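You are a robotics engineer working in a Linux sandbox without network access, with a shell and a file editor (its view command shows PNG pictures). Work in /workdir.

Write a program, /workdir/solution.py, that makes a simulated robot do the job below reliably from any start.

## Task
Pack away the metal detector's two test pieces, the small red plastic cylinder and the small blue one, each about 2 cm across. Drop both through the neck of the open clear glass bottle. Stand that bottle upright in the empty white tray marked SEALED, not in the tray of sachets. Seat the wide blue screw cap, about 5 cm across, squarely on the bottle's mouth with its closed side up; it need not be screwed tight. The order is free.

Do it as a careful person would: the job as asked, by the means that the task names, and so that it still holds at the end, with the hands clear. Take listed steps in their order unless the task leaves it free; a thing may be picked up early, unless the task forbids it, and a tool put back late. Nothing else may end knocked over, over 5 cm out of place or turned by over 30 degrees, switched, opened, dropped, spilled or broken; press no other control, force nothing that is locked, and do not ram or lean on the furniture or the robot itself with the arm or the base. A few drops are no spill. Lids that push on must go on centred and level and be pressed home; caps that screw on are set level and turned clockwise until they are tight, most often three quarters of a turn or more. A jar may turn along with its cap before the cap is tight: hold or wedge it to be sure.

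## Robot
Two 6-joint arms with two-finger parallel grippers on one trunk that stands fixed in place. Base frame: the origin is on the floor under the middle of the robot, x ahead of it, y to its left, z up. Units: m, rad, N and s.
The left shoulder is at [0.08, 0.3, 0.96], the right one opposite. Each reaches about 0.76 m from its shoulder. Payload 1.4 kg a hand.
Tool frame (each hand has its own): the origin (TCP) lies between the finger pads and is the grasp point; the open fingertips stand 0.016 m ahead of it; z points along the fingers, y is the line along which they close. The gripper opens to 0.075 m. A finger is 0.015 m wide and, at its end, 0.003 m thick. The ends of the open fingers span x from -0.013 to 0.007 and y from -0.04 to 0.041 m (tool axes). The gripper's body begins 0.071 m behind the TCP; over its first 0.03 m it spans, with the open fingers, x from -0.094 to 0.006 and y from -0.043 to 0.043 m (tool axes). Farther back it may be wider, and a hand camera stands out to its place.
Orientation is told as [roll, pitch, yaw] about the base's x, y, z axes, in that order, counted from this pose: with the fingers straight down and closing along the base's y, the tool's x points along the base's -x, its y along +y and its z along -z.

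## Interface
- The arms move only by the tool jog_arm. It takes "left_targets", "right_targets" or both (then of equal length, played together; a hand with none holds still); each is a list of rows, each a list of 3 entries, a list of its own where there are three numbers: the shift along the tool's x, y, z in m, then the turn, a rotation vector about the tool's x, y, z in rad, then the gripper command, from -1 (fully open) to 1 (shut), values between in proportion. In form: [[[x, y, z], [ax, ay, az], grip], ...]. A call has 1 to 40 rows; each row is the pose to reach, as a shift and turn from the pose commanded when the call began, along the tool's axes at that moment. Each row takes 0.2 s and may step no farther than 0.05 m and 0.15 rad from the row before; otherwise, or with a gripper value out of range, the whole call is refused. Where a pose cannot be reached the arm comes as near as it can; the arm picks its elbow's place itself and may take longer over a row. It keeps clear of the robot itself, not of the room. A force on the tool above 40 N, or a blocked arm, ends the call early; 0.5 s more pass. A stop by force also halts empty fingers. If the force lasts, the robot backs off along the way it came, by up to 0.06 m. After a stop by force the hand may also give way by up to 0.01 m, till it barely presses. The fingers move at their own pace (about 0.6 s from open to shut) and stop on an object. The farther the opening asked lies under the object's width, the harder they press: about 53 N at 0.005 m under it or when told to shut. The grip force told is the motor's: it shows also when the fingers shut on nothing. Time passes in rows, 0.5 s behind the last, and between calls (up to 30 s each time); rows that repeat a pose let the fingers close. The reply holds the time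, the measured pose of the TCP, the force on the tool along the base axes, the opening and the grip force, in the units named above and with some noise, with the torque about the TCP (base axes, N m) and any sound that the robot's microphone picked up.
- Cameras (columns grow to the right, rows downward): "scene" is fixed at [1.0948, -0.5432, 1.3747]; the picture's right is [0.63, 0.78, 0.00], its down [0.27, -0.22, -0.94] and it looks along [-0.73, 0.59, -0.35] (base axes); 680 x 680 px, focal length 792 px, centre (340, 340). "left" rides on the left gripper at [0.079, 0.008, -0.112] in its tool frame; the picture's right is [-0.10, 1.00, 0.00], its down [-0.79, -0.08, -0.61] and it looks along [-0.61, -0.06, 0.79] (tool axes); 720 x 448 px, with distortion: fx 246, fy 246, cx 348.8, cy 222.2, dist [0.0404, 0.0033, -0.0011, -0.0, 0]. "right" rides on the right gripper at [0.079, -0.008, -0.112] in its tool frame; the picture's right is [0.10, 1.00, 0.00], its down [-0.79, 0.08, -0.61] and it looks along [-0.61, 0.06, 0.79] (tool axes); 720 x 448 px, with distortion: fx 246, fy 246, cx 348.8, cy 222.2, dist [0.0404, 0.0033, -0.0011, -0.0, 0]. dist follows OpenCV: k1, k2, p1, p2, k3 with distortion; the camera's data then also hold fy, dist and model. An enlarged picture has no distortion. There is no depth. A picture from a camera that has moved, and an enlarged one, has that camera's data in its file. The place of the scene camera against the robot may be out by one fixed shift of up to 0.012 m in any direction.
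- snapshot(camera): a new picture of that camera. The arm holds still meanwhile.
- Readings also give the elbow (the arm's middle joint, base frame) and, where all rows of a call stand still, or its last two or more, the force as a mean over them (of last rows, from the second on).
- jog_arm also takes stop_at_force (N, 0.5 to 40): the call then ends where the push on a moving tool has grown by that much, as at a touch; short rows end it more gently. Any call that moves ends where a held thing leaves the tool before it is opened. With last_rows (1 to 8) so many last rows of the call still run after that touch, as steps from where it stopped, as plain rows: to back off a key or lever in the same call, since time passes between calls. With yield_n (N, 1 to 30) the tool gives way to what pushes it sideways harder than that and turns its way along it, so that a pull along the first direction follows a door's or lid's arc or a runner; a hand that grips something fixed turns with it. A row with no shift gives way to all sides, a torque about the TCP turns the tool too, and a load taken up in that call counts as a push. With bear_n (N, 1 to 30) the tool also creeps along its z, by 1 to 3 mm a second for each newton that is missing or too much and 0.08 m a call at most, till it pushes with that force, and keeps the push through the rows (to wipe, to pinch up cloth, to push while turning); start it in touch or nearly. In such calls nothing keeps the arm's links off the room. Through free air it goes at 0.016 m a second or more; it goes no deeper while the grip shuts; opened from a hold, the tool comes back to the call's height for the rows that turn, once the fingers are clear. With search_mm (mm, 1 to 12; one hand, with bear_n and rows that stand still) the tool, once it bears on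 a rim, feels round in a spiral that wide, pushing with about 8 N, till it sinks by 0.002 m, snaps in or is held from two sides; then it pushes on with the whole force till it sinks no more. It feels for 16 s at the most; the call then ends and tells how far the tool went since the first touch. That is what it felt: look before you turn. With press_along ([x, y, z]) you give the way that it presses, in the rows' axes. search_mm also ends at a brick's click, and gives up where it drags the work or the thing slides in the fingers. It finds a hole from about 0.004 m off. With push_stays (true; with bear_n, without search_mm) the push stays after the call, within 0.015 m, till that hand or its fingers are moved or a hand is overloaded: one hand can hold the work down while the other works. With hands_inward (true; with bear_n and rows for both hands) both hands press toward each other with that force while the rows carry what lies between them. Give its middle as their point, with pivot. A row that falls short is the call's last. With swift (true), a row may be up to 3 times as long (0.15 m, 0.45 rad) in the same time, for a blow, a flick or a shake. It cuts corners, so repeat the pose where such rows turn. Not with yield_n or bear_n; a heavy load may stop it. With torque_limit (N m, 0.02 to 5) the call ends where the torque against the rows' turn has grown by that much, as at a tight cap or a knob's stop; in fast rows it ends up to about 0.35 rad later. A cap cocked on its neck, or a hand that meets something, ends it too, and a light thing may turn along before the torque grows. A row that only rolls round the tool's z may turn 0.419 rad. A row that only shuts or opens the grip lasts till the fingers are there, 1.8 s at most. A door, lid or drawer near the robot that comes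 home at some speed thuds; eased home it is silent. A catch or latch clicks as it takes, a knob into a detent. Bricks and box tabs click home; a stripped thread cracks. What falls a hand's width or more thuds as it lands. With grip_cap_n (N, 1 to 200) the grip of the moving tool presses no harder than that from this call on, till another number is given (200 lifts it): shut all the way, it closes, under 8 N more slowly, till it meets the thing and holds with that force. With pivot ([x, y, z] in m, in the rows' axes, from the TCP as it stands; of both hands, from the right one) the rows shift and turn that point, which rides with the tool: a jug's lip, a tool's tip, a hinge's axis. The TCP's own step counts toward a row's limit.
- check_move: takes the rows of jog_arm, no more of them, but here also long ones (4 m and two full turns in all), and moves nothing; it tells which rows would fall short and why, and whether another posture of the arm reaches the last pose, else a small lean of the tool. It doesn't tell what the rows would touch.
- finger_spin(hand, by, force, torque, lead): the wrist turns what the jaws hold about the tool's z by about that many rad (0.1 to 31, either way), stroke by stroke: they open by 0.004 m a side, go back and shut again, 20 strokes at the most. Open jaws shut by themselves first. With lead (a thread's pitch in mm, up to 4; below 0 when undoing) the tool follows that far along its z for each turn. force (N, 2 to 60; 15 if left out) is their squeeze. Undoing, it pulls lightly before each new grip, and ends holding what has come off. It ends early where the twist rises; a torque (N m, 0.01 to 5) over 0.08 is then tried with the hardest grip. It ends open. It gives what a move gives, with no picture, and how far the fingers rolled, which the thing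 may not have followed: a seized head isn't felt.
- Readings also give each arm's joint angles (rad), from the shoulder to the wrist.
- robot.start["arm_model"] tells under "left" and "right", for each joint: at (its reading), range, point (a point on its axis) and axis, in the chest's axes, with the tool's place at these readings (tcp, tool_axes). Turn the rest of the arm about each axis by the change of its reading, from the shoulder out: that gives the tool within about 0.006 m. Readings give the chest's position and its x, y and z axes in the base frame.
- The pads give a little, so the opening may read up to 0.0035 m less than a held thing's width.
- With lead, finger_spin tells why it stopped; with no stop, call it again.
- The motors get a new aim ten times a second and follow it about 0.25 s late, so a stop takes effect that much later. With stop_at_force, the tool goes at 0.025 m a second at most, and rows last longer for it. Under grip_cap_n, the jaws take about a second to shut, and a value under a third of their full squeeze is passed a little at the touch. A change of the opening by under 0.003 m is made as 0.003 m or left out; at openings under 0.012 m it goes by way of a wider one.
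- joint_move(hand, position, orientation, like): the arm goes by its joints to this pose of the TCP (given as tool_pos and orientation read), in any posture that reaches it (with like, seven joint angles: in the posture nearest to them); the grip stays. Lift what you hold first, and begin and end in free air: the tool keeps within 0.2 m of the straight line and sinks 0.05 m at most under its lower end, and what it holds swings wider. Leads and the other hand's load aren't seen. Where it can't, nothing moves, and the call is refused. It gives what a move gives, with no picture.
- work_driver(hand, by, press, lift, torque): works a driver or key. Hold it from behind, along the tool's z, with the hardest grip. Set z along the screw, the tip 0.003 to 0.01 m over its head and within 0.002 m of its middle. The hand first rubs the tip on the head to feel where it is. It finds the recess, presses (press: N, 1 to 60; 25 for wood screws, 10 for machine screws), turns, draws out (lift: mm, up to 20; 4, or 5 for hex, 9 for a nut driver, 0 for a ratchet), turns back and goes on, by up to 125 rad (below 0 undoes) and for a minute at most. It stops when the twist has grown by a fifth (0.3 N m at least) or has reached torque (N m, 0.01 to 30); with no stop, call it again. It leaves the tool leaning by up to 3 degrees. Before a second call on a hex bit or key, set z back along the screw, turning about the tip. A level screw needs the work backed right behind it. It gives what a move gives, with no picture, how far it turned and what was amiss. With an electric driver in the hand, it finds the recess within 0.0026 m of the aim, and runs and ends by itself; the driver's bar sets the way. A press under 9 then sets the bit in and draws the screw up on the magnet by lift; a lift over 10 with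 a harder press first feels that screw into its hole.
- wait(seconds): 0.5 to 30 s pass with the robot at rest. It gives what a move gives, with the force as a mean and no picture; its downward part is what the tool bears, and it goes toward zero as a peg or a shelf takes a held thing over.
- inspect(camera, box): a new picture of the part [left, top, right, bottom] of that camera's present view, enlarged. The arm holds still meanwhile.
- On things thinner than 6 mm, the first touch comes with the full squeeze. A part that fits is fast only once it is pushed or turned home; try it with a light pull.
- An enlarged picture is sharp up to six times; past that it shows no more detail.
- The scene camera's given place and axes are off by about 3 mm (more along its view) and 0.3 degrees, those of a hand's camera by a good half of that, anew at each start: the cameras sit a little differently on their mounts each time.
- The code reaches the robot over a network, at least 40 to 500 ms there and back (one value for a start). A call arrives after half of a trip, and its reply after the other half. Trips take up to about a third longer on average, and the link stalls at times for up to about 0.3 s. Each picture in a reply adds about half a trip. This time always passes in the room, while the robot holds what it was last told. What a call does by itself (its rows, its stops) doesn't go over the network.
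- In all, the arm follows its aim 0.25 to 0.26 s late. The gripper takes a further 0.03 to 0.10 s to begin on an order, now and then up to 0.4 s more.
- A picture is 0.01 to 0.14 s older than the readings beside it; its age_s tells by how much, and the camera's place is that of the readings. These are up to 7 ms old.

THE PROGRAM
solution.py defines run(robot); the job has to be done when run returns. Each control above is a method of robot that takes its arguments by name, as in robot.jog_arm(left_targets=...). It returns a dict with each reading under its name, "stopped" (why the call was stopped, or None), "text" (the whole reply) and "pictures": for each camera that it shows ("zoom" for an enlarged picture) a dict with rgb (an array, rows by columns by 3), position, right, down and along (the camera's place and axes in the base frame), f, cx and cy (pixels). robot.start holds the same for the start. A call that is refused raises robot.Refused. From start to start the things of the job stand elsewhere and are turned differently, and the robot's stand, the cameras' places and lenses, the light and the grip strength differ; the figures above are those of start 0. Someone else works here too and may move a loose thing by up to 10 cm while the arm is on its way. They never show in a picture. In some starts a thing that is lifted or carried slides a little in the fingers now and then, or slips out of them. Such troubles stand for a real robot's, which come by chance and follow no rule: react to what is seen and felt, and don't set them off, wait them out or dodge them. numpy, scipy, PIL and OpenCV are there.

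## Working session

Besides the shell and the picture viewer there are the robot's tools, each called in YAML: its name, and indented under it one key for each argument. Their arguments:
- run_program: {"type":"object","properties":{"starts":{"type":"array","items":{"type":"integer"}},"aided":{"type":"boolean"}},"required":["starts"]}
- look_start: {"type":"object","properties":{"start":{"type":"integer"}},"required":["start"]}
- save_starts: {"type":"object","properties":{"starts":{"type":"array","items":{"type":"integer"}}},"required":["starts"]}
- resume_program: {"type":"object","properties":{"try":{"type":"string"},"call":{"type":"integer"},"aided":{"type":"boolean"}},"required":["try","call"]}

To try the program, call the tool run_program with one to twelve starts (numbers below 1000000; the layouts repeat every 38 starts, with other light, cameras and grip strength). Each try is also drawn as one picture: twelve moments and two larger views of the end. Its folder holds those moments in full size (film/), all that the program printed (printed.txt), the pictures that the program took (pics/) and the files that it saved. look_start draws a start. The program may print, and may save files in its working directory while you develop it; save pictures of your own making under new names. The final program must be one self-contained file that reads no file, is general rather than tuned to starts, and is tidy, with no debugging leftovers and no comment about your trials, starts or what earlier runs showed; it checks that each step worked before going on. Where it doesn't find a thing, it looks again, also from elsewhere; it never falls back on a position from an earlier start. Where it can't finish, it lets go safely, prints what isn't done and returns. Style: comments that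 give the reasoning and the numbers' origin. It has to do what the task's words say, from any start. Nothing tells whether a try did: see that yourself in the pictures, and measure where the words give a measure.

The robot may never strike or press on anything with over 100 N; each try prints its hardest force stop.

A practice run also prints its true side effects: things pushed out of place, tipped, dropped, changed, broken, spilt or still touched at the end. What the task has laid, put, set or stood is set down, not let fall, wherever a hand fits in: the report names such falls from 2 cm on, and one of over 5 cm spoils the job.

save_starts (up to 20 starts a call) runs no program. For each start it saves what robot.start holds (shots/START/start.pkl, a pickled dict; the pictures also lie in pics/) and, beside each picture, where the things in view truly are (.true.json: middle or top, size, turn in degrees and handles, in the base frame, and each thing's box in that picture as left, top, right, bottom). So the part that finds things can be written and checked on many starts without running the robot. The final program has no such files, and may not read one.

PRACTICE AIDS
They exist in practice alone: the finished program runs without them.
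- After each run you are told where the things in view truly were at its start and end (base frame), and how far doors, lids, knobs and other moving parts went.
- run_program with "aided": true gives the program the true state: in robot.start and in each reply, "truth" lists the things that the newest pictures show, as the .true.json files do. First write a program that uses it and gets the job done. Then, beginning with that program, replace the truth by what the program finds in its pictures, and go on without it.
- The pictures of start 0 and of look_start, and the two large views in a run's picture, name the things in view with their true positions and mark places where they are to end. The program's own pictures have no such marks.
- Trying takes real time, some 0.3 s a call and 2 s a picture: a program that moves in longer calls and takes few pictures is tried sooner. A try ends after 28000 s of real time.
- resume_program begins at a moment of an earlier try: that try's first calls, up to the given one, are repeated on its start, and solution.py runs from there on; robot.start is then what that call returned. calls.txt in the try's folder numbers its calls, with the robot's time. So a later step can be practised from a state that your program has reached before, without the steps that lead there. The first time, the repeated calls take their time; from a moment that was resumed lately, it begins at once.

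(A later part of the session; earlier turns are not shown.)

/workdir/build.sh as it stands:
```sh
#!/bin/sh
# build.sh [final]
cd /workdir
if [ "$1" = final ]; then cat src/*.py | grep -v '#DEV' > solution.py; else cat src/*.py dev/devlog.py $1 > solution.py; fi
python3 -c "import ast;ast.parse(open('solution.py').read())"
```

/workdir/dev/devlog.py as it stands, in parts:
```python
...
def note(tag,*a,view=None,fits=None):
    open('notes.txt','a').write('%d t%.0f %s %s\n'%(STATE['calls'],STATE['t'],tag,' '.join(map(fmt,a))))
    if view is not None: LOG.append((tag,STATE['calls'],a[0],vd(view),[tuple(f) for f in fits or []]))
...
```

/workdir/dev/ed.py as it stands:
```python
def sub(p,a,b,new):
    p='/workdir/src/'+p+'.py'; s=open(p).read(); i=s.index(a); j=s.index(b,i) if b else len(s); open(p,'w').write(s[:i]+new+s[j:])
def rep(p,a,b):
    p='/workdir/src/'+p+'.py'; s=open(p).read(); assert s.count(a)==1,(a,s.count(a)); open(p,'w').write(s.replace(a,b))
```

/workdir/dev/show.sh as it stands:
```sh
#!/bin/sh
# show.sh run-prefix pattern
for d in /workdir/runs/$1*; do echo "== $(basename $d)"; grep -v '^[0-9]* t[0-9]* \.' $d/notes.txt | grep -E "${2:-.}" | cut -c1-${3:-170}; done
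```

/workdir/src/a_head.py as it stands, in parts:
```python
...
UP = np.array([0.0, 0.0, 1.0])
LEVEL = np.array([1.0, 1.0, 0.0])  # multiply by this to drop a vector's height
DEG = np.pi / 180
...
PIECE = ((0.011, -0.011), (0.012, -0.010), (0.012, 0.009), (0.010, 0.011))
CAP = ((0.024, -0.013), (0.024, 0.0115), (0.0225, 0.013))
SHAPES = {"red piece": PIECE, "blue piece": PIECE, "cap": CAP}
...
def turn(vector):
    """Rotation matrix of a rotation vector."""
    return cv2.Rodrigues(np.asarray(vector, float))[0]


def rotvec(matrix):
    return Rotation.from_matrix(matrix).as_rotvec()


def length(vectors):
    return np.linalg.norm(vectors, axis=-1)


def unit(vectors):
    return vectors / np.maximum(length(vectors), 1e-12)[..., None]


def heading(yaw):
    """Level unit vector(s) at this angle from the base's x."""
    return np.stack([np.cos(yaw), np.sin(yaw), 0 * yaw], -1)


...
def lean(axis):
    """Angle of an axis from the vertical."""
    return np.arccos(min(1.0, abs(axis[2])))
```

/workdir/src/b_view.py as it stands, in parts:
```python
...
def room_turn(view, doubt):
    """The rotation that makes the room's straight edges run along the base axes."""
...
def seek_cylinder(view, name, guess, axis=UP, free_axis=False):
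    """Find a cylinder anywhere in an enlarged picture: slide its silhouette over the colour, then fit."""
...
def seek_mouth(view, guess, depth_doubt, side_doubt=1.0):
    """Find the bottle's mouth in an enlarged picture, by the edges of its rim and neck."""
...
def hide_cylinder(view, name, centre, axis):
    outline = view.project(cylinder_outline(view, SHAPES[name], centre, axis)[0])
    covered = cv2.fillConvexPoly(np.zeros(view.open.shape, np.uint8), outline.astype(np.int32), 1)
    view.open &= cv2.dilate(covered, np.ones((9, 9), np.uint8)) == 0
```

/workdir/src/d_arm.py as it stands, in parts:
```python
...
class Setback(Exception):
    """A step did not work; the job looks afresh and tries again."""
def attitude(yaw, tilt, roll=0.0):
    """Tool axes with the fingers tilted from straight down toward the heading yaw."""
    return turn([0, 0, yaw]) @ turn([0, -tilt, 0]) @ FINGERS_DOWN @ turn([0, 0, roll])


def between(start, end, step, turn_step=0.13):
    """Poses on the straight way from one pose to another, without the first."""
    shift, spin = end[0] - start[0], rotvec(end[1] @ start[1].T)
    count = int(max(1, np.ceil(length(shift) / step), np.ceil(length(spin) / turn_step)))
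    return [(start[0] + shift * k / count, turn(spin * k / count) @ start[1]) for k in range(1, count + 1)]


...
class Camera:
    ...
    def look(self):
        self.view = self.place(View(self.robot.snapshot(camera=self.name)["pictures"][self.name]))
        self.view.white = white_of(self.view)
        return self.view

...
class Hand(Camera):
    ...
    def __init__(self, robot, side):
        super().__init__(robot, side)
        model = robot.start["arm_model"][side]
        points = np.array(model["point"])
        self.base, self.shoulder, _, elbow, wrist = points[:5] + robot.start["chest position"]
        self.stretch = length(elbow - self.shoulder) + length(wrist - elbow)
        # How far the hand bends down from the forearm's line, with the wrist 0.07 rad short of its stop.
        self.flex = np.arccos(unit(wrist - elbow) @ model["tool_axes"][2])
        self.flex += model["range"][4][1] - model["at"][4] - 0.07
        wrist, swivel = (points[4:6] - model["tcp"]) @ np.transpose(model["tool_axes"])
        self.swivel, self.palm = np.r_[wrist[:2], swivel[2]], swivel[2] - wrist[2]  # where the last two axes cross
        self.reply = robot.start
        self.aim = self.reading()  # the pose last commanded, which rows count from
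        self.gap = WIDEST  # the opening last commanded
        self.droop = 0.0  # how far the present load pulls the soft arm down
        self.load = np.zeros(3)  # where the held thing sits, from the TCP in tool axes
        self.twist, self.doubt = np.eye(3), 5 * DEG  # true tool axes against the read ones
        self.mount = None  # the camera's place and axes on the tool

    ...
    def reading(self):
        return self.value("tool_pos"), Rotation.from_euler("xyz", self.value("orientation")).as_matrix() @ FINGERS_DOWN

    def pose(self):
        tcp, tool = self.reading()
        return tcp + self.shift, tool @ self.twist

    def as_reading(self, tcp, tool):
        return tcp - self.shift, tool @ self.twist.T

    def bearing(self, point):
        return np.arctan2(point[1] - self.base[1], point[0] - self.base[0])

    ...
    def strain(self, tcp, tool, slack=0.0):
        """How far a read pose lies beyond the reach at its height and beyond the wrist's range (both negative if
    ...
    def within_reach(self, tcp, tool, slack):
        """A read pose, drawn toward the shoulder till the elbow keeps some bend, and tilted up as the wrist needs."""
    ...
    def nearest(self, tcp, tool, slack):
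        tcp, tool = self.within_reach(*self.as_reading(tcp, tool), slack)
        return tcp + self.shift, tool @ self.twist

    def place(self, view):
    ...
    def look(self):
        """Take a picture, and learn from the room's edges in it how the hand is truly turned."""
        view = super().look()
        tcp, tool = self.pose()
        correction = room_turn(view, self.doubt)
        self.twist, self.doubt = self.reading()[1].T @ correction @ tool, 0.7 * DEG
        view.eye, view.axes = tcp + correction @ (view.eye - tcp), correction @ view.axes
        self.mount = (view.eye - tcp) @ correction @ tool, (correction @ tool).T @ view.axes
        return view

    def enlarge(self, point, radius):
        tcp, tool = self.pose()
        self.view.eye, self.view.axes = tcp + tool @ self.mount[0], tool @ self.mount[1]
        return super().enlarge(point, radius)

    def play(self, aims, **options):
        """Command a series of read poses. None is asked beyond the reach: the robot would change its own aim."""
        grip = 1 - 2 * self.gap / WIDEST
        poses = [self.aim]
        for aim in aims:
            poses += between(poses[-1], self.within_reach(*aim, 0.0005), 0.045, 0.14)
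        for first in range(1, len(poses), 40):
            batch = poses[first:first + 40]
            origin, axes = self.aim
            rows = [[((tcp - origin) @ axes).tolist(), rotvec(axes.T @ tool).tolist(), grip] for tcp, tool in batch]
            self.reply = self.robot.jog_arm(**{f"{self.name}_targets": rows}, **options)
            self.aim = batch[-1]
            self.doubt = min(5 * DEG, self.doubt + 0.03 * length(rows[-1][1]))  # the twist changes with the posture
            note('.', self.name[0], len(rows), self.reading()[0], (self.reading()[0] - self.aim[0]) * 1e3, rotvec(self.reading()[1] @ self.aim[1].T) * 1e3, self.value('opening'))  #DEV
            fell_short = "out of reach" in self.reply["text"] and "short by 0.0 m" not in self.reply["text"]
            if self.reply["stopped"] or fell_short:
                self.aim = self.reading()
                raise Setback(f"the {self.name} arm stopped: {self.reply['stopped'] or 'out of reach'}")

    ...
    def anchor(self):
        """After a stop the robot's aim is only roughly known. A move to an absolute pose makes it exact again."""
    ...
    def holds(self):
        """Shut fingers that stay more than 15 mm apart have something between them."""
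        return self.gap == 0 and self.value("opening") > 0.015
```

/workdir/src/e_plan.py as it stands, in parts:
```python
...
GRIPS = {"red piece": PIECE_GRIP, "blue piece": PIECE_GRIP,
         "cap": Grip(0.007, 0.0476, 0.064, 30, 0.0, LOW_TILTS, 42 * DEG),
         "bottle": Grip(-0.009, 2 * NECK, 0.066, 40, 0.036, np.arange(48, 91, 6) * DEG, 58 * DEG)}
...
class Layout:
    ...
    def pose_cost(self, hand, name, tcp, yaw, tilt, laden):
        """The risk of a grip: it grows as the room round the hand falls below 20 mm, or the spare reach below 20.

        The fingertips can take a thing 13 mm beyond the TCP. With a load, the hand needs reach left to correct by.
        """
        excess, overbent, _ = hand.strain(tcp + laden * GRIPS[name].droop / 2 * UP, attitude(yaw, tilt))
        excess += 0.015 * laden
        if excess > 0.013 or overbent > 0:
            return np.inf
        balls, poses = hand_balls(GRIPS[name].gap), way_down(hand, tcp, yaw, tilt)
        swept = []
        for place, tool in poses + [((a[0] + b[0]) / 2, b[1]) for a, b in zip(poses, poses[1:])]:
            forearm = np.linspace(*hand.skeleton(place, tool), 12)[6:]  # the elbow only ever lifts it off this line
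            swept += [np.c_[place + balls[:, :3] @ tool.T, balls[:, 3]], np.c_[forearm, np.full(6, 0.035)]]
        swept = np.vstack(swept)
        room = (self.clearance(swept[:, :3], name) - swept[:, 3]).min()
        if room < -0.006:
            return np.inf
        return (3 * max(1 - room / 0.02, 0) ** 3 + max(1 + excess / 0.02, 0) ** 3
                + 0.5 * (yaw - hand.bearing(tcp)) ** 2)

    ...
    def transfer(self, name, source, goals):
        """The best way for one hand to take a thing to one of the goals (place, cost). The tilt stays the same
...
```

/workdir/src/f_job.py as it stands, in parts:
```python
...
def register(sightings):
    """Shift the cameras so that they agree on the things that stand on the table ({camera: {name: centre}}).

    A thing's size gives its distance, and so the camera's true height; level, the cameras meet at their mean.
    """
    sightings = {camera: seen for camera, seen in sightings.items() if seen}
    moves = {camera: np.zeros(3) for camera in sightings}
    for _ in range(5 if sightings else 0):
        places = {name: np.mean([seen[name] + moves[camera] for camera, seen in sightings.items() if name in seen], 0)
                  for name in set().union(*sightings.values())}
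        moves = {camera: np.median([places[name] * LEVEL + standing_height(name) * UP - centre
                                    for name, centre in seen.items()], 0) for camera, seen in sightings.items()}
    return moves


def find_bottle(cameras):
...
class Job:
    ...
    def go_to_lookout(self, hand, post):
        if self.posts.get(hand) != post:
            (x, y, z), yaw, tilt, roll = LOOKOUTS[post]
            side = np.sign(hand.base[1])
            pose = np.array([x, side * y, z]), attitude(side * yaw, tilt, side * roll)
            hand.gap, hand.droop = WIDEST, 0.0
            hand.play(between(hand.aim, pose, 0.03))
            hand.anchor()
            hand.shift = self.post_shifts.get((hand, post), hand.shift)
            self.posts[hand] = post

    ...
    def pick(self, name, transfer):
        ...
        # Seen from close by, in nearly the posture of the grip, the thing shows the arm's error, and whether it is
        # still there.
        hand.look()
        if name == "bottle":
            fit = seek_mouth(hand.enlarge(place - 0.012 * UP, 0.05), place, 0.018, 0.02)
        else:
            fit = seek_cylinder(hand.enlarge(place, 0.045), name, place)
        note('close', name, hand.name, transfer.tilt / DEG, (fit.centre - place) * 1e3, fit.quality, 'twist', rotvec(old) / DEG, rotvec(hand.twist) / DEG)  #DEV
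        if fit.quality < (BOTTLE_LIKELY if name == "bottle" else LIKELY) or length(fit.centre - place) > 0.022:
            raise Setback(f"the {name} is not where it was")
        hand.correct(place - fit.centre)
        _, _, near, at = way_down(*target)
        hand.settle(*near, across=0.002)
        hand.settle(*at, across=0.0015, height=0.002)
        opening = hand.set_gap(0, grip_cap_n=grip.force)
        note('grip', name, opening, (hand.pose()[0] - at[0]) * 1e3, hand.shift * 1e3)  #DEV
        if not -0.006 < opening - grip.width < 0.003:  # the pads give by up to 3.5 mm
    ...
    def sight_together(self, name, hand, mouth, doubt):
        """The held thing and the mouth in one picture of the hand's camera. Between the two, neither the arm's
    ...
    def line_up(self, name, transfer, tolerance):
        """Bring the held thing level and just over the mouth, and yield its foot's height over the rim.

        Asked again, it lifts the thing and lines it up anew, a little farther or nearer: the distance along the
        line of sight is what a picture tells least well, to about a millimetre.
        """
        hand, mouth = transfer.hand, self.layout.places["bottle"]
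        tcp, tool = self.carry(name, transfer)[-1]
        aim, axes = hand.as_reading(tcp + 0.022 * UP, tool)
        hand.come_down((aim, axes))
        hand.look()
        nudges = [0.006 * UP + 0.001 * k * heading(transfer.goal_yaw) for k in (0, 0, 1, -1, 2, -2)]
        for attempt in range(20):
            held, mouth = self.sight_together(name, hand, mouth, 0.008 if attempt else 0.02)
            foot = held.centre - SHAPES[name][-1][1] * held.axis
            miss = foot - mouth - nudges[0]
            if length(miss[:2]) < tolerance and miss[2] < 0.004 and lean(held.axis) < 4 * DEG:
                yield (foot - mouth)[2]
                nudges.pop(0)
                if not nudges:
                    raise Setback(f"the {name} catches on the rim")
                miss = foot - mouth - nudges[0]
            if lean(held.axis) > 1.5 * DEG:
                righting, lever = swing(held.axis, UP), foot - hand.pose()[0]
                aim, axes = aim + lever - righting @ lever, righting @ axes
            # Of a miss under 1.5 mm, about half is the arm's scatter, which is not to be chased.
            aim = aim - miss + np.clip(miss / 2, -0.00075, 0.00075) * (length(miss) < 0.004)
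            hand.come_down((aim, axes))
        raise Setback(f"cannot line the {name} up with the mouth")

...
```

```bash
cd /workdir && python3 - <<'E'
exec(open('dev/ed.py').read())
sub('d_arm','    def pose(self)','    def bearing','''    def twist_at(self, tcp, tool):
        """The twist in tool axes at a read pose. It comes from the arm's joints, so it doesn't roll with the hand."""
        across = np.cross(UP, tcp + tool @ self.swivel - self.base) @ tool
        roll = turn([0, 0, np.arctan2(across[0], across[1])])
        return roll.T @ self.twist @ roll, roll

    def truly(self, tcp, tool):
        """The true pose for a read one. An error in pitch lowers the hand too, by a lever of about 0.22 m."""
        return tcp + self.shift - 0.22 * rotvec(self.twist)[1] * UP, tool @ self.twist_at(tcp, tool)[0]

    def as_reading(self, tcp, tool):
        read = tcp, tool
        for _ in range(2):
            place, axes = self.truly(*read)
            read = read[0] + tcp - place, tool @ axes.T @ read[1]
        return read

    def pose(self):
        return self.truly(*self.reading())

''')
rep('d_arm','''        tcp, tool = self.within_reach(*self.as_reading(tcp, tool), slack)
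        return tcp + self.shift, tool @ self.twist
''','''        return self.truly(*self.within_reach(*self.as_reading(tcp, tool), slack))
''')
sub('d_arm','''        view = super().look()''','    def play','''        view = super().look()
        (read_tcp, read_tool), (tcp, tool) = self.reading(), self.pose()
        self.mount = (view.eye - tcp) @ tool, tool.T @ view.axes
        roll = self.twist_at(read_tcp, read_tool)[1]
        self.twist = turn(roll @ rotvec(read_tool.T @ room_turn(view, self.doubt) @ tool))
        self.doubt = 0.7 * DEG
        self.carry_view()
        return view

    def carry_view(self):
        """Move the last picture's camera to where the hand is now."""
        tcp, tool = self.pose()
        self.view.eye, self.view.axes = tcp + tool @ self.mount[0], tool @ self.mount[1]

    def enlarge(self, point, radius):
        self.carry_view()
        return super().enlarge(point, radius)

''')
rep('d_arm','def play(self, aims, **options):','def play(self, aims, slack=0.0005, **options):')
rep('d_arm','self.within_reach(*aim, 0.0005)','self.within_reach(*aim, slack)')
rep('d_arm','''                self.aim = self.reading()
                raise Setback(f"the {self.name} arm stopped: {self.reply['stopped'] or 'out of reach'}")
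''','''                tcp, tool = self.reading()
                self.aim = self.within_reach(tcp + self.droop * self.holds() * UP, tool, 0.002)
                self.anchor()
                raise Setback(self.reply["stopped"] or f"the {self.name} arm fell short of its aim")
''')
rep('f_job','hand.play(between(hand.aim, pose, 0.03))','hand.play(between(hand.aim, pose, 0.03), slack=0.008)')
rep('f_job','''for name, centre in seen.items()], 0) for camera, seen in sightings.items()}
''','''for name, centre in seen.items()], 0) for camera, seen in sightings.items()}
        common = np.mean([camera.shift + move for camera, move in moves.items()], 0) * LEVEL
        moves = {camera: move - common for camera, move in moves.items()}
''')
rep('f_job','length(fit.centre - place) > 0.022','length(fit.centre - place) > 0.025')
rep('e_plan','''hand.strain(tcp + laden * GRIPS[name].droop / 2 * UP, attitude(yaw, tilt))''','''hand.strain(*hand.as_reading(aim, attitude(yaw, tilt)))''')
rep('e_plan','''        excess, overbent, _ = hand.strain(''','''        aim = tcp + hand.shift + laden * GRIPS[name].droop / 2 * UP  # the lookout's shift won't hold down there
        excess, overbent, _ = hand.strain(''')
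sub('f_job','        nudges = [0.006','            if lean(held.axis) > 1.5','''        nudges = [0.001 * k * heading(transfer.goal_yaw) for k in (0, 1, -1, 0, 2, -2)]
        radius, half = np.max(SHAPES[name], 0)
        for attempt in range(20):
            held, mouth = self.sight_together(name, hand, mouth, 0.008 if attempt else 0.02)
            foot, sight_line = held.centre - half * held.axis, hand.view.eye - held.centre
            # So high that the camera sees the rim's whole width under the thing's near edge.
            hover = (0.005 + radius * max(sight_line[2] + half, 0) / length(sight_line[:2])) * UP
            miss = foot - mouth - hover - nudges[0]
            if length(miss[:2]) < tolerance and -0.003 < miss[2] < 0.005 and lean(held.axis) < 4 * DEG:
                witness(self, name, hand, held, mouth)  #DEV
                yield (foot - mouth)[2]
                nudges.pop(0)
                if not nudges:
                    raise Setback(f"the {name} catches on the rim")
                miss = foot - mouth - hover - nudges[0]
''')
E
cat >> dev/devlog.py <<'E'
def witness(job,name,hand,held,mouth):
    if name!='cap': return
    v=job.cameras[2].enlarge(mouth,.06)
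    h=seek_cylinder(v,'cap',held.centre,held.axis); hide_cylinder(v,'cap',h.centre,h.axis)
    g=mouth+h.centre-held.centre; m=seek_mouth(v,g,0.001,0.005)
    side=unit(np.cross(UP,h.centre-v.eye)); d=(unit(m.centre-v.eye)*length(g-v.eye)+v.eye-g); k=side@heading(hand.bearing(mouth))
    note('witness',hand.name,h.quality,m.quality,'k',k,'mouth farther by',d@side*1e3/k,'tilt',lean(hand.pose()[1][:,2])/DEG,view=v,fits=(h,m))
E
./build.sh
```

```text
(no output)
```

run_program:
  starts: [19,3,7,8,9,11]
  aided: true

```text
start 19: the program ran to its end; ended at 404 s after 320 calls; force stops 0; side effects: none; picture: runs/023_start19/film.png
truly, at the start (base frame, m): test piece middle [0.738, 0.077, 0.891], turned -84.0 degrees; lab bottle middle [0.749, 0.187, 0.948], turned 153.0 degrees; test piece middle [0.587, 0.214, 0.891], turned -48.0 degrees; tray middle [0.674, -0.087, 0.9], turned -114.0 degrees; cap middle [0.63, 0.267, 0.893], turned 90.0 degrees; powder sachet middle [0.629, 0.396, 0.888], turned 89.0 degrees; powder sachet middle [0.627, 0.467, 0.888], turned 88.0 degrees; powder sachet middle [0.627, 0.467, 0.896], turned 87.0 degrees; desiccant canister middle [0.679, -0.381, 0.894], turned 80.0 degrees; desiccant canister middle [0.678, -0.422, 0.894], turned -72.0 degrees; desiccant dish middle [0.7, -0.4, 0.891], turned 90.0 degrees; powder sachet middle [0.627, 0.534, 0.888], turned 93.0 degrees; powder sachet middle [0.627, 0.534, 0.896], turned 90.0 degrees; powder sachet middle [0.714, 0.396, 0.896], turned 92.0 degrees; desiccant canister middle [0.721, -0.381, 0.894], turned 66.0 degrees; tray middle [0.67, 0.5, 0.895], turned -90.0 degrees
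truly, at the end (base frame, m): lab bottle middle [0.633, -0.114, 0.952], turned 127.0 degrees; tray middle [0.674, -0.087, 0.9], turned -114.0 degrees; cap middle [0.633, -0.114, 1.017], turned 73.0 degrees
truly, parts that move: metal detector reject flap turns from 0 (shut) to 50 (open) degrees: -0 at the start, -0 to -0 on the way, -0 at the end; tag printer print key slides from 0 (shut) to 3 (open) mm: -0 at the start, -0 to -0 on the way, -0 at the end; metal detector main switch turns from 0 (shut) to 90 (open) degrees: 0 at the start, 0 to 0 on the way, 0 at the end
Done.

start 3: the program ran to its end; ended at 253 s after 215 calls; force stops 0; side effects: none; picture: runs/023_start3/film.png
truly, at the start (base frame, m): test piece middle [0.614, -0.015, 0.891], turned 150.0 degrees; lab bottle middle [0.715, 0.084, 0.948], turned 108.0 degrees; test piece middle [0.478, 0.129, 0.891], turned -157.0 degrees; tray middle [0.545, -0.142, 0.9], turned 171.0 degrees; cap middle [0.53, 0.169, 0.893], turned 90.0 degrees; powder sachet middle [0.529, 0.296, 0.888], turned 89.0 degrees; powder sachet middle [0.527, 0.367, 0.888], turned 88.0 degrees; powder sachet middle [0.527, 0.367, 0.896], turned 87.0 degrees; powder sachet middle [0.527, 0.434, 0.888], turned 93.0 degrees; powder sachet middle [0.527, 0.434, 0.896], turned 90.0 degrees; tray middle [0.57, 0.4, 0.895], turned -90.0 degrees; powder sachet middle [0.614, 0.296, 0.896], turned 92.0 degrees; powder sachet middle [0.615, 0.365, 0.888], turned 89.0 degrees; powder sachet middle [0.615, 0.365, 0.896], turned 90.0 degrees; powder sachet middle [0.526, 0.503, 0.888], turned 91.0 degrees; powder sachet middle [0.614, 0.434, 0.888], turned 89.0 degrees
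truly, at the end (base frame, m): lab bottle middle [0.554, -0.144, 0.952], turned 84.0 degrees; tray middle [0.545, -0.142, 0.9], turned 171.0 degrees; cap middle [0.554, -0.144, 1.017], turned 63.0 degrees
truly, parts that move: metal detector reject flap turns from 0 (shut) to 50 (open) degrees: -0 at the start, -0 to -0 on the way, -0 at the end; tag printer print key slides from 0 (shut) to 3 (open) mm: -0 at the start, -0 to -0 on the way, -0 at the end; metal detector main switch turns from 0 (shut) to 90 (open) degrees: 0 at the start, 0 to 0 on the way, 0 at the end
Done.

start 7: the program ran to its end; ended at 254 s after 208 calls; force stops 0; side effects: none; picture: runs/023_start7/film.png
truly, at the start (base frame, m): test piece middle [0.617, -0.049, 0.891], turned 119.0 degrees; lab bottle middle [0.66, 0.065, 0.948], turned 18.0 degrees; test piece middle [0.483, 0.083, 0.891], turned -61.0 degrees; tray middle [0.478, -0.184, 0.9], turned -99.0 degrees; cap middle [0.526, 0.15, 0.893], turned 90.0 degrees; powder sachet middle [0.479, 0.346, 0.888], turned 89.0 degrees; powder sachet middle [0.477, 0.417, 0.888], turned 88.0 degrees; powder sachet middle [0.477, 0.417, 0.896], turned 87.0 degrees; powder sachet middle [0.477, 0.484, 0.888], turned 93.0 degrees; powder sachet middle [0.477, 0.484, 0.896], turned 90.0 degrees; desiccant canister middle [0.529, -0.431, 0.894], turned 80.0 degrees; tray middle [0.52, 0.45, 0.895], turned -90.0 degrees; powder sachet middle [0.564, 0.346, 0.896], turned 92.0 degrees; desiccant canister middle [0.528, -0.472, 0.894], turned -72.0 degrees; powder sachet middle [0.565, 0.415, 0.888], turned 89.0 degrees; powder sachet middle [0.565, 0.415, 0.896], turned 90.0 degrees
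truly, at the end (base frame, m): lab bottle middle [0.478, -0.184, 0.952], turned -9.0 degrees; tray middle [0.478, -0.184, 0.9], turned -99.0 degrees; cap middle [0.478, -0.184, 1.017], turned 61.0 degrees
truly, parts that move: metal detector reject flap turns from 0 (shut) to 50 (open) degrees: -0 at the start, -0 to -0 on the way, -0 at the end; metal detector main switch turns from 0 (shut) to 90 (open) degrees: 0 at the start, 0 to 0 on the way, 0 at the end; metal detector reset button slides from 0 (shut) to 3 (open) mm: -0 at the start, -0 to -0 on the way, -0 at the end; tag printer print key slides from 0 (shut) to 3 (open) mm: -0 at the start, -0 to -0 on the way, -0 at the end
Done.

start 8: the program ran to its end; ended at 296 s after 205 calls; force stops 0; side effects: none; picture: runs/023_start8/film.png
truly, at the start (base frame, m): test piece middle [0.637, -0.138, 0.891], turned -130.0 degrees; lab bottle middle [0.576, -0.062, 0.948], turned 73.0 degrees; test piece middle [0.602, 0.052, 0.891], turned -80.0 degrees; tray middle [0.577, -0.287, 0.9], turned 106.0 degrees; cap middle [0.546, 0.1, 0.893], turned 90.0 degrees; powder sachet middle [0.577, 0.434, 0.896], turned 90.0 degrees; tray middle [0.62, 0.4, 0.895], turned -90.0 degrees; powder sachet middle [0.576, 0.503, 0.888], turned 91.0 degrees; powder sachet middle [0.665, 0.365, 0.896], turned 90.0 degrees; desiccant canister middle [0.629, -0.481, 0.894], turned 80.0 degrees; powder sachet middle [0.664, 0.434, 0.888], turned 89.0 degrees; powder sachet middle [0.664, 0.434, 0.896], turned 89.0 degrees; desiccant canister middle [0.628, -0.522, 0.894], turned -72.0 degrees; desiccant dish middle [0.65, -0.5, 0.891], turned 90.0 degrees; desiccant canister middle [0.671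, -0.481, 0.894], turned 66.0 degrees; powder sachet middle [0.661, 0.504, 0.888], turned 88.0 degrees
truly, at the end (base frame, m): lab bottle middle [0.577, -0.291, 0.952], turned 49.0 degrees; tray middle [0.577, -0.287, 0.9], turned 106.0 degrees; cap middle [0.577, -0.291, 1.017], turned 49.0 degrees
truly, parts that move: metal detector main switch turns from 0 (shut) to 90 (open) degrees: 0 at the start, 0 to 0 on the way, 0 at the end
Done.

start 9: the program ran to its end; ended at 253 s after 207 calls; force stops 0; side effects: none; picture: runs/023_start9/film.png
truly, at the start (base frame, m): test piece middle [0.531, 0.222, 0.891], turned 94.0 degrees; lab bottle middle [0.766, 0.188, 0.948], turned 8.0 degrees; test piece middle [0.631, 0.241, 0.891], turned 81.0 degrees; tray middle [0.559, -0.027, 0.9], turned 92.0 degrees; cap middle [0.58, 0.291, 0.893], turned 90.0 degrees; powder sachet middle [0.579, 0.396, 0.888], turned 89.0 degrees; powder sachet middle [0.577, 0.467, 0.888], turned 88.0 degrees; powder sachet middle [0.577, 0.467, 0.896], turned 87.0 degrees; desiccant canister middle [0.629, -0.381, 0.894], turned 80.0 degrees; desiccant canister middle [0.628, -0.422, 0.894], turned -72.0 degrees; desiccant dish middle [0.65, -0.4, 0.891], turned 90.0 degrees; powder sachet middle [0.664, 0.396, 0.896], turned 92.0 degrees; desiccant canister middle [0.671, -0.381, 0.894], turned 66.0 degrees; powder sachet middle [0.577, 0.534, 0.888], turned 93.0 degrees; powder sachet middle [0.577, 0.534, 0.896], turned 90.0 degrees; tray middle [0.62, 0.5, 0.895], turned -90.0 degrees
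truly, at the end (base frame, m): lab bottle middle [0.554, -0.038, 0.952], turned -18.0 degrees; tray middle [0.559, -0.027, 0.9], turned 92.0 degrees; cap middle [0.554, -0.038, 1.017], turned 56.0 degrees
truly, parts that move: metal detector reject flap turns from 0 (shut) to 50 (open) degrees: -0 at the start, -0 to -0 on the way, -0 at the end; tag printer print key slides from 0 (shut) to 3 (open) mm: -0 at the start, -0 to -0 on the way, -0 at the end; metal detector main switch turns from 0 (shut) to 90 (open) degrees: 0 at the start, 0 to 0 on the way, 0 at the end
Done.

start 11: the program ran to its end; ended at 409 s after 286 calls; force stops 0; side effects: none; picture: runs/023_start11/film.png
truly, at the start (base frame, m): test piece middle [0.548, 0.196, 0.891], turned -64.0 degrees; lab bottle middle [0.689, 0.224, 0.948], turned 96.0 degrees; test piece middle [0.553, 0.105, 0.891], turned 6.0 degrees; tray middle [0.624, -0.107, 0.9], turned 54.0 degrees; cap middle [0.58, 0.265, 0.893], turned 90.0 degrees; powder sachet middle [0.579, 0.396, 0.888], turned 89.0 degrees; powder sachet middle [0.577, 0.467, 0.896], turned 87.0 degrees; desiccant canister middle [0.629, -0.381, 0.894], turned 80.0 degrees; desiccant canister middle [0.628, -0.422, 0.894], turned -72.0 degrees; desiccant dish middle [0.65, -0.4, 0.891], turned 90.0 degrees; desiccant canister middle [0.671, -0.381, 0.894], turned 66.0 degrees; powder sachet middle [0.577, 0.534, 0.888], turned 93.0 degrees; powder sachet middle [0.577, 0.534, 0.896], turned 90.0 degrees; tray middle [0.62, 0.5, 0.895], turned -90.0 degrees; desiccant canister middle [0.671, -0.421, 0.894], turned -154.0 degrees; powder sachet middle [0.665, 0.465, 0.888], turned 89.0 degrees
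truly, at the end (base frame, m): lab bottle middle [0.587, -0.118, 0.952], turned 65.0 degrees; tray middle [0.624, -0.107, 0.9], turned 54.0 degrees; cap middle [0.587, -0.118, 1.017], turned 64.0 degrees
truly, parts that move: metal detector reject flap turns from 0 (shut) to 50 (open) degrees: -0 at the start, -0 to -0 on the way, -0 at the end
Done.
```

```bash
cd /workdir && dev/show.sh 023 'close' 130 | cut -d' ' -f4- | sed 's/twist.*//; s/ piece//; s/\.000//' | paste -sd'|' ; for d in runs/023*; do grep -B1 -A12 witness $d/notes.txt | grep -E 'both|witness|lower' | cut -d' ' -f3- | cut -c1-100; done; dev/show.sh 023_start19 'grip|lower' 100
```

```text
|bottle left 72 [-10.1,-1.0,0.2] 0.682 |red right 47 [0.2,1.1,1.7] 0.905 |blue left 42 [-9.2,-0.3,3.1] 0.937 |blue right 47 [-3.6,-2.5,1.7] 0.881 |cap left 42 [-11.5,-0.9,1.7] 0.962 |cap right 51 [-3.1,-2.6,1.7] 0.952 ||bottle left 84 [-0.2,4.9,2.1] 0.659 |red left 42 [0.5,5.4,3.4] 0.938 |red right 54 [-4.0,4.7,1.4] 0.892 |blue left 59 [4.6,1.1,1.7] 0.890 |blue right 59 [-4.9,5.4,2.2] 0.864 |cap left 42 [-1.8,0.9,1.8] 0.941 |cap right 59 [-6.4,2.9,2.3] 0.915 ||bottle left 66 [-4.1,-7.3,6.9] 0.552 |red right 47 [4.8,-7.0,3.9] 0.928 |blue right 51 [3.8,-5.5,2.7] 0.901 |cap right 54 [4.4,-10.0,2.1] 0.901 ||bottle left 66 [-0.0,9.6,-0.4] 0.619 |red right 47 [-6.4,6.4,2.1] 0.892 |blue right 47 [-3.9,6.0,2.4] 0.868 |cap right 51 [-4.0,1.3,1.3] 0.932 ||bottle right 60 [1.9,1.1,0.2] 0.585 |red right 47 [0.6,1.5,1.7] 0.944 |blue right 51 [1.1,0.3,-4.6] 0.915 |cap right 47 [-1.378,-0.705,1.134] 0.927 ||bottle left 72 [-5.9,0.4,6.9] 0.552 |blue left 54 [-1.6,-1.8,1.4] 0.914 |red left 54 [-3.4,-1.1,4.3] 0.880 |cap left 54 [-1.4,1.5,0.3] 0.941 
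both cap [0.5,0.5,10.6] [0.003,-0.002] 0.963 0.669 [0.179,-0.325,0.234] [10.4,-1.7,4.2]
witness right 0.775 0.622 k 0.737 mouth farther by 1.448 tilt 51.451
lower [-8.0,-8.9,-7.9,-7.6,-8.4,-8.3] 1.347
both cap [0.6,-0.2,9.9] [0.019,-0.006] 0.967 0.614 [-0.259,0.183,0.238] [11.8,2.3,5.3]
witness right 0.742 0.562 k -0.650 mouth farther by 0.311 tilt 57.748
lower [-8.8,-11.4,-10.7,-9.8,-9.4,-7.9,-7.0] -0.055
both cap [0.4,0.4,11.4] [0.01,-0.009] 0.914 0.621 [0.358,-0.163,-0.913] [7.7,-1.4,2.6]
witness right 0.701 0.614 k -0.906 mouth farther by 1.357 tilt 53.770
lower [-4.0,-8.2,-6.1,-6.2,-5.0,-4.5,-3.1] 0.452
both cap [-0.5,-0.1,11.2] [0.019,0.003] 0.899 0.574 [-0.125,-0.51,0.037] [8.4,0.6,3.4]
witness right 0.795 0.628 k -0.643 mouth farther by 0.036 tilt 50.299
lower [-2.6,-2.4,-2.7,-3.6,-2.7,-2.4,-1.8] -0.467
both cap [-0.1,-0.1,12.8] [-0.001,0.001] 0.883 0.639 [0.18,-0.239,-0.135] [7.9,-0.8,3.5]
witness right 0.709 0.631 k 0.964 mouth farther by -0.071 tilt 50.872
lower [-5.1,-6.1,-6.3,-7.2,-6.3,-5.4,-5.1] -0.671
both cap [0.4,-0.3,13.0] [0.014,-0.022] 0.878 0.592 [-0.407,0.158,0.101] [7.3,1.8,3.8]
witness left 0.632 0.545 k 0.979 mouth farther by 0.508 tilt 52.128
lower [-8.7,-11.7,-11.1,-8.5,-2.9] 14.791
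both cap [2.2,-0.6,10.5] [0.009,-0.015] 0.898 0.594 [0.35,0.146,0.14] [7.3,1.5,4.1]
both cap [0.5,-0.4,7.2] [0.02,-0.025] 0.862 0.554 [0.332,-0.629,-0.241] [7.3,1.5,3.7]
witness left 0.643 0.603 k 0.979 mouth farther by -0.248 tilt 51.783
lower [-11.9,-8.9,-10.6,-10.4,-10.5,-9.8] 0.340
== 023_start19
30 t44 grip bottle 0.0359 [0.1,0.1,3.1] [0.2,-4.9,-2.1]
47 t65 lower [-41.6,-44.3,-40.0,-35.2,-30.4,-26.1,-22.0,-17.4,-12.7,-8.1,-3.5] 12.500
75 t102 grip red piece 0.0222 [0.735,-0.513,0.181] [-0.5,-5.4,-3.4]
86 t118 lower [4.8,7.7,7.8,7.7,7.4,7.7,12.5,17.3] 12.306
118 t155 grip red piece 0.023 [-0.1,1.7,-2.3] [4.0,-4.7,-1.4]
130 t176 lower [-11.4,-6.7,-8.2] -2.265
160 t211 grip blue piece 0.0218 [-14.8,4.2,0.4] [-4.6,-1.1,-1.7]
174 t228 lower [8.0,7.8,7.8,9.4,7.8,8.8,8.5,8.1,11.8,15.3,18.7] 2.378
207 t266 grip blue piece 0.023 [3.4,1.5,2.0] [4.9,-5.4,-2.2]
217 t282 lower [-9.0,-9.0,-7.8] 0.235
245 t314 grip cap 0.046 [3.1,-0.4,2.9] [1.8,-0.9,-1.8]
256 t330 lower [8.5,4.0,3.6,3.9,4.8,5.4,10.1,14.3] 9.335
283 t364 grip cap 0.046 [0.456,0.063,0.111] [6.4,-2.9,-2.3]
302 t389 lower [-8.8,-11.4,-10.7,-9.8,-9.4,-7.9,-7.0] -0.055
```

```bash
cd /workdir && python3 - <<'E'
exec(open('dev/ed.py').read())
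rep('a_head',"CAP = ((0.024, -0.013), (0.024, 0.0115), (0.0225, 0.013))","CAP = ((0.0239, -0.013), (0.0239, 0.0115), (0.0224, 0.013))")
E
./build.sh
```

```text
(no output)
```

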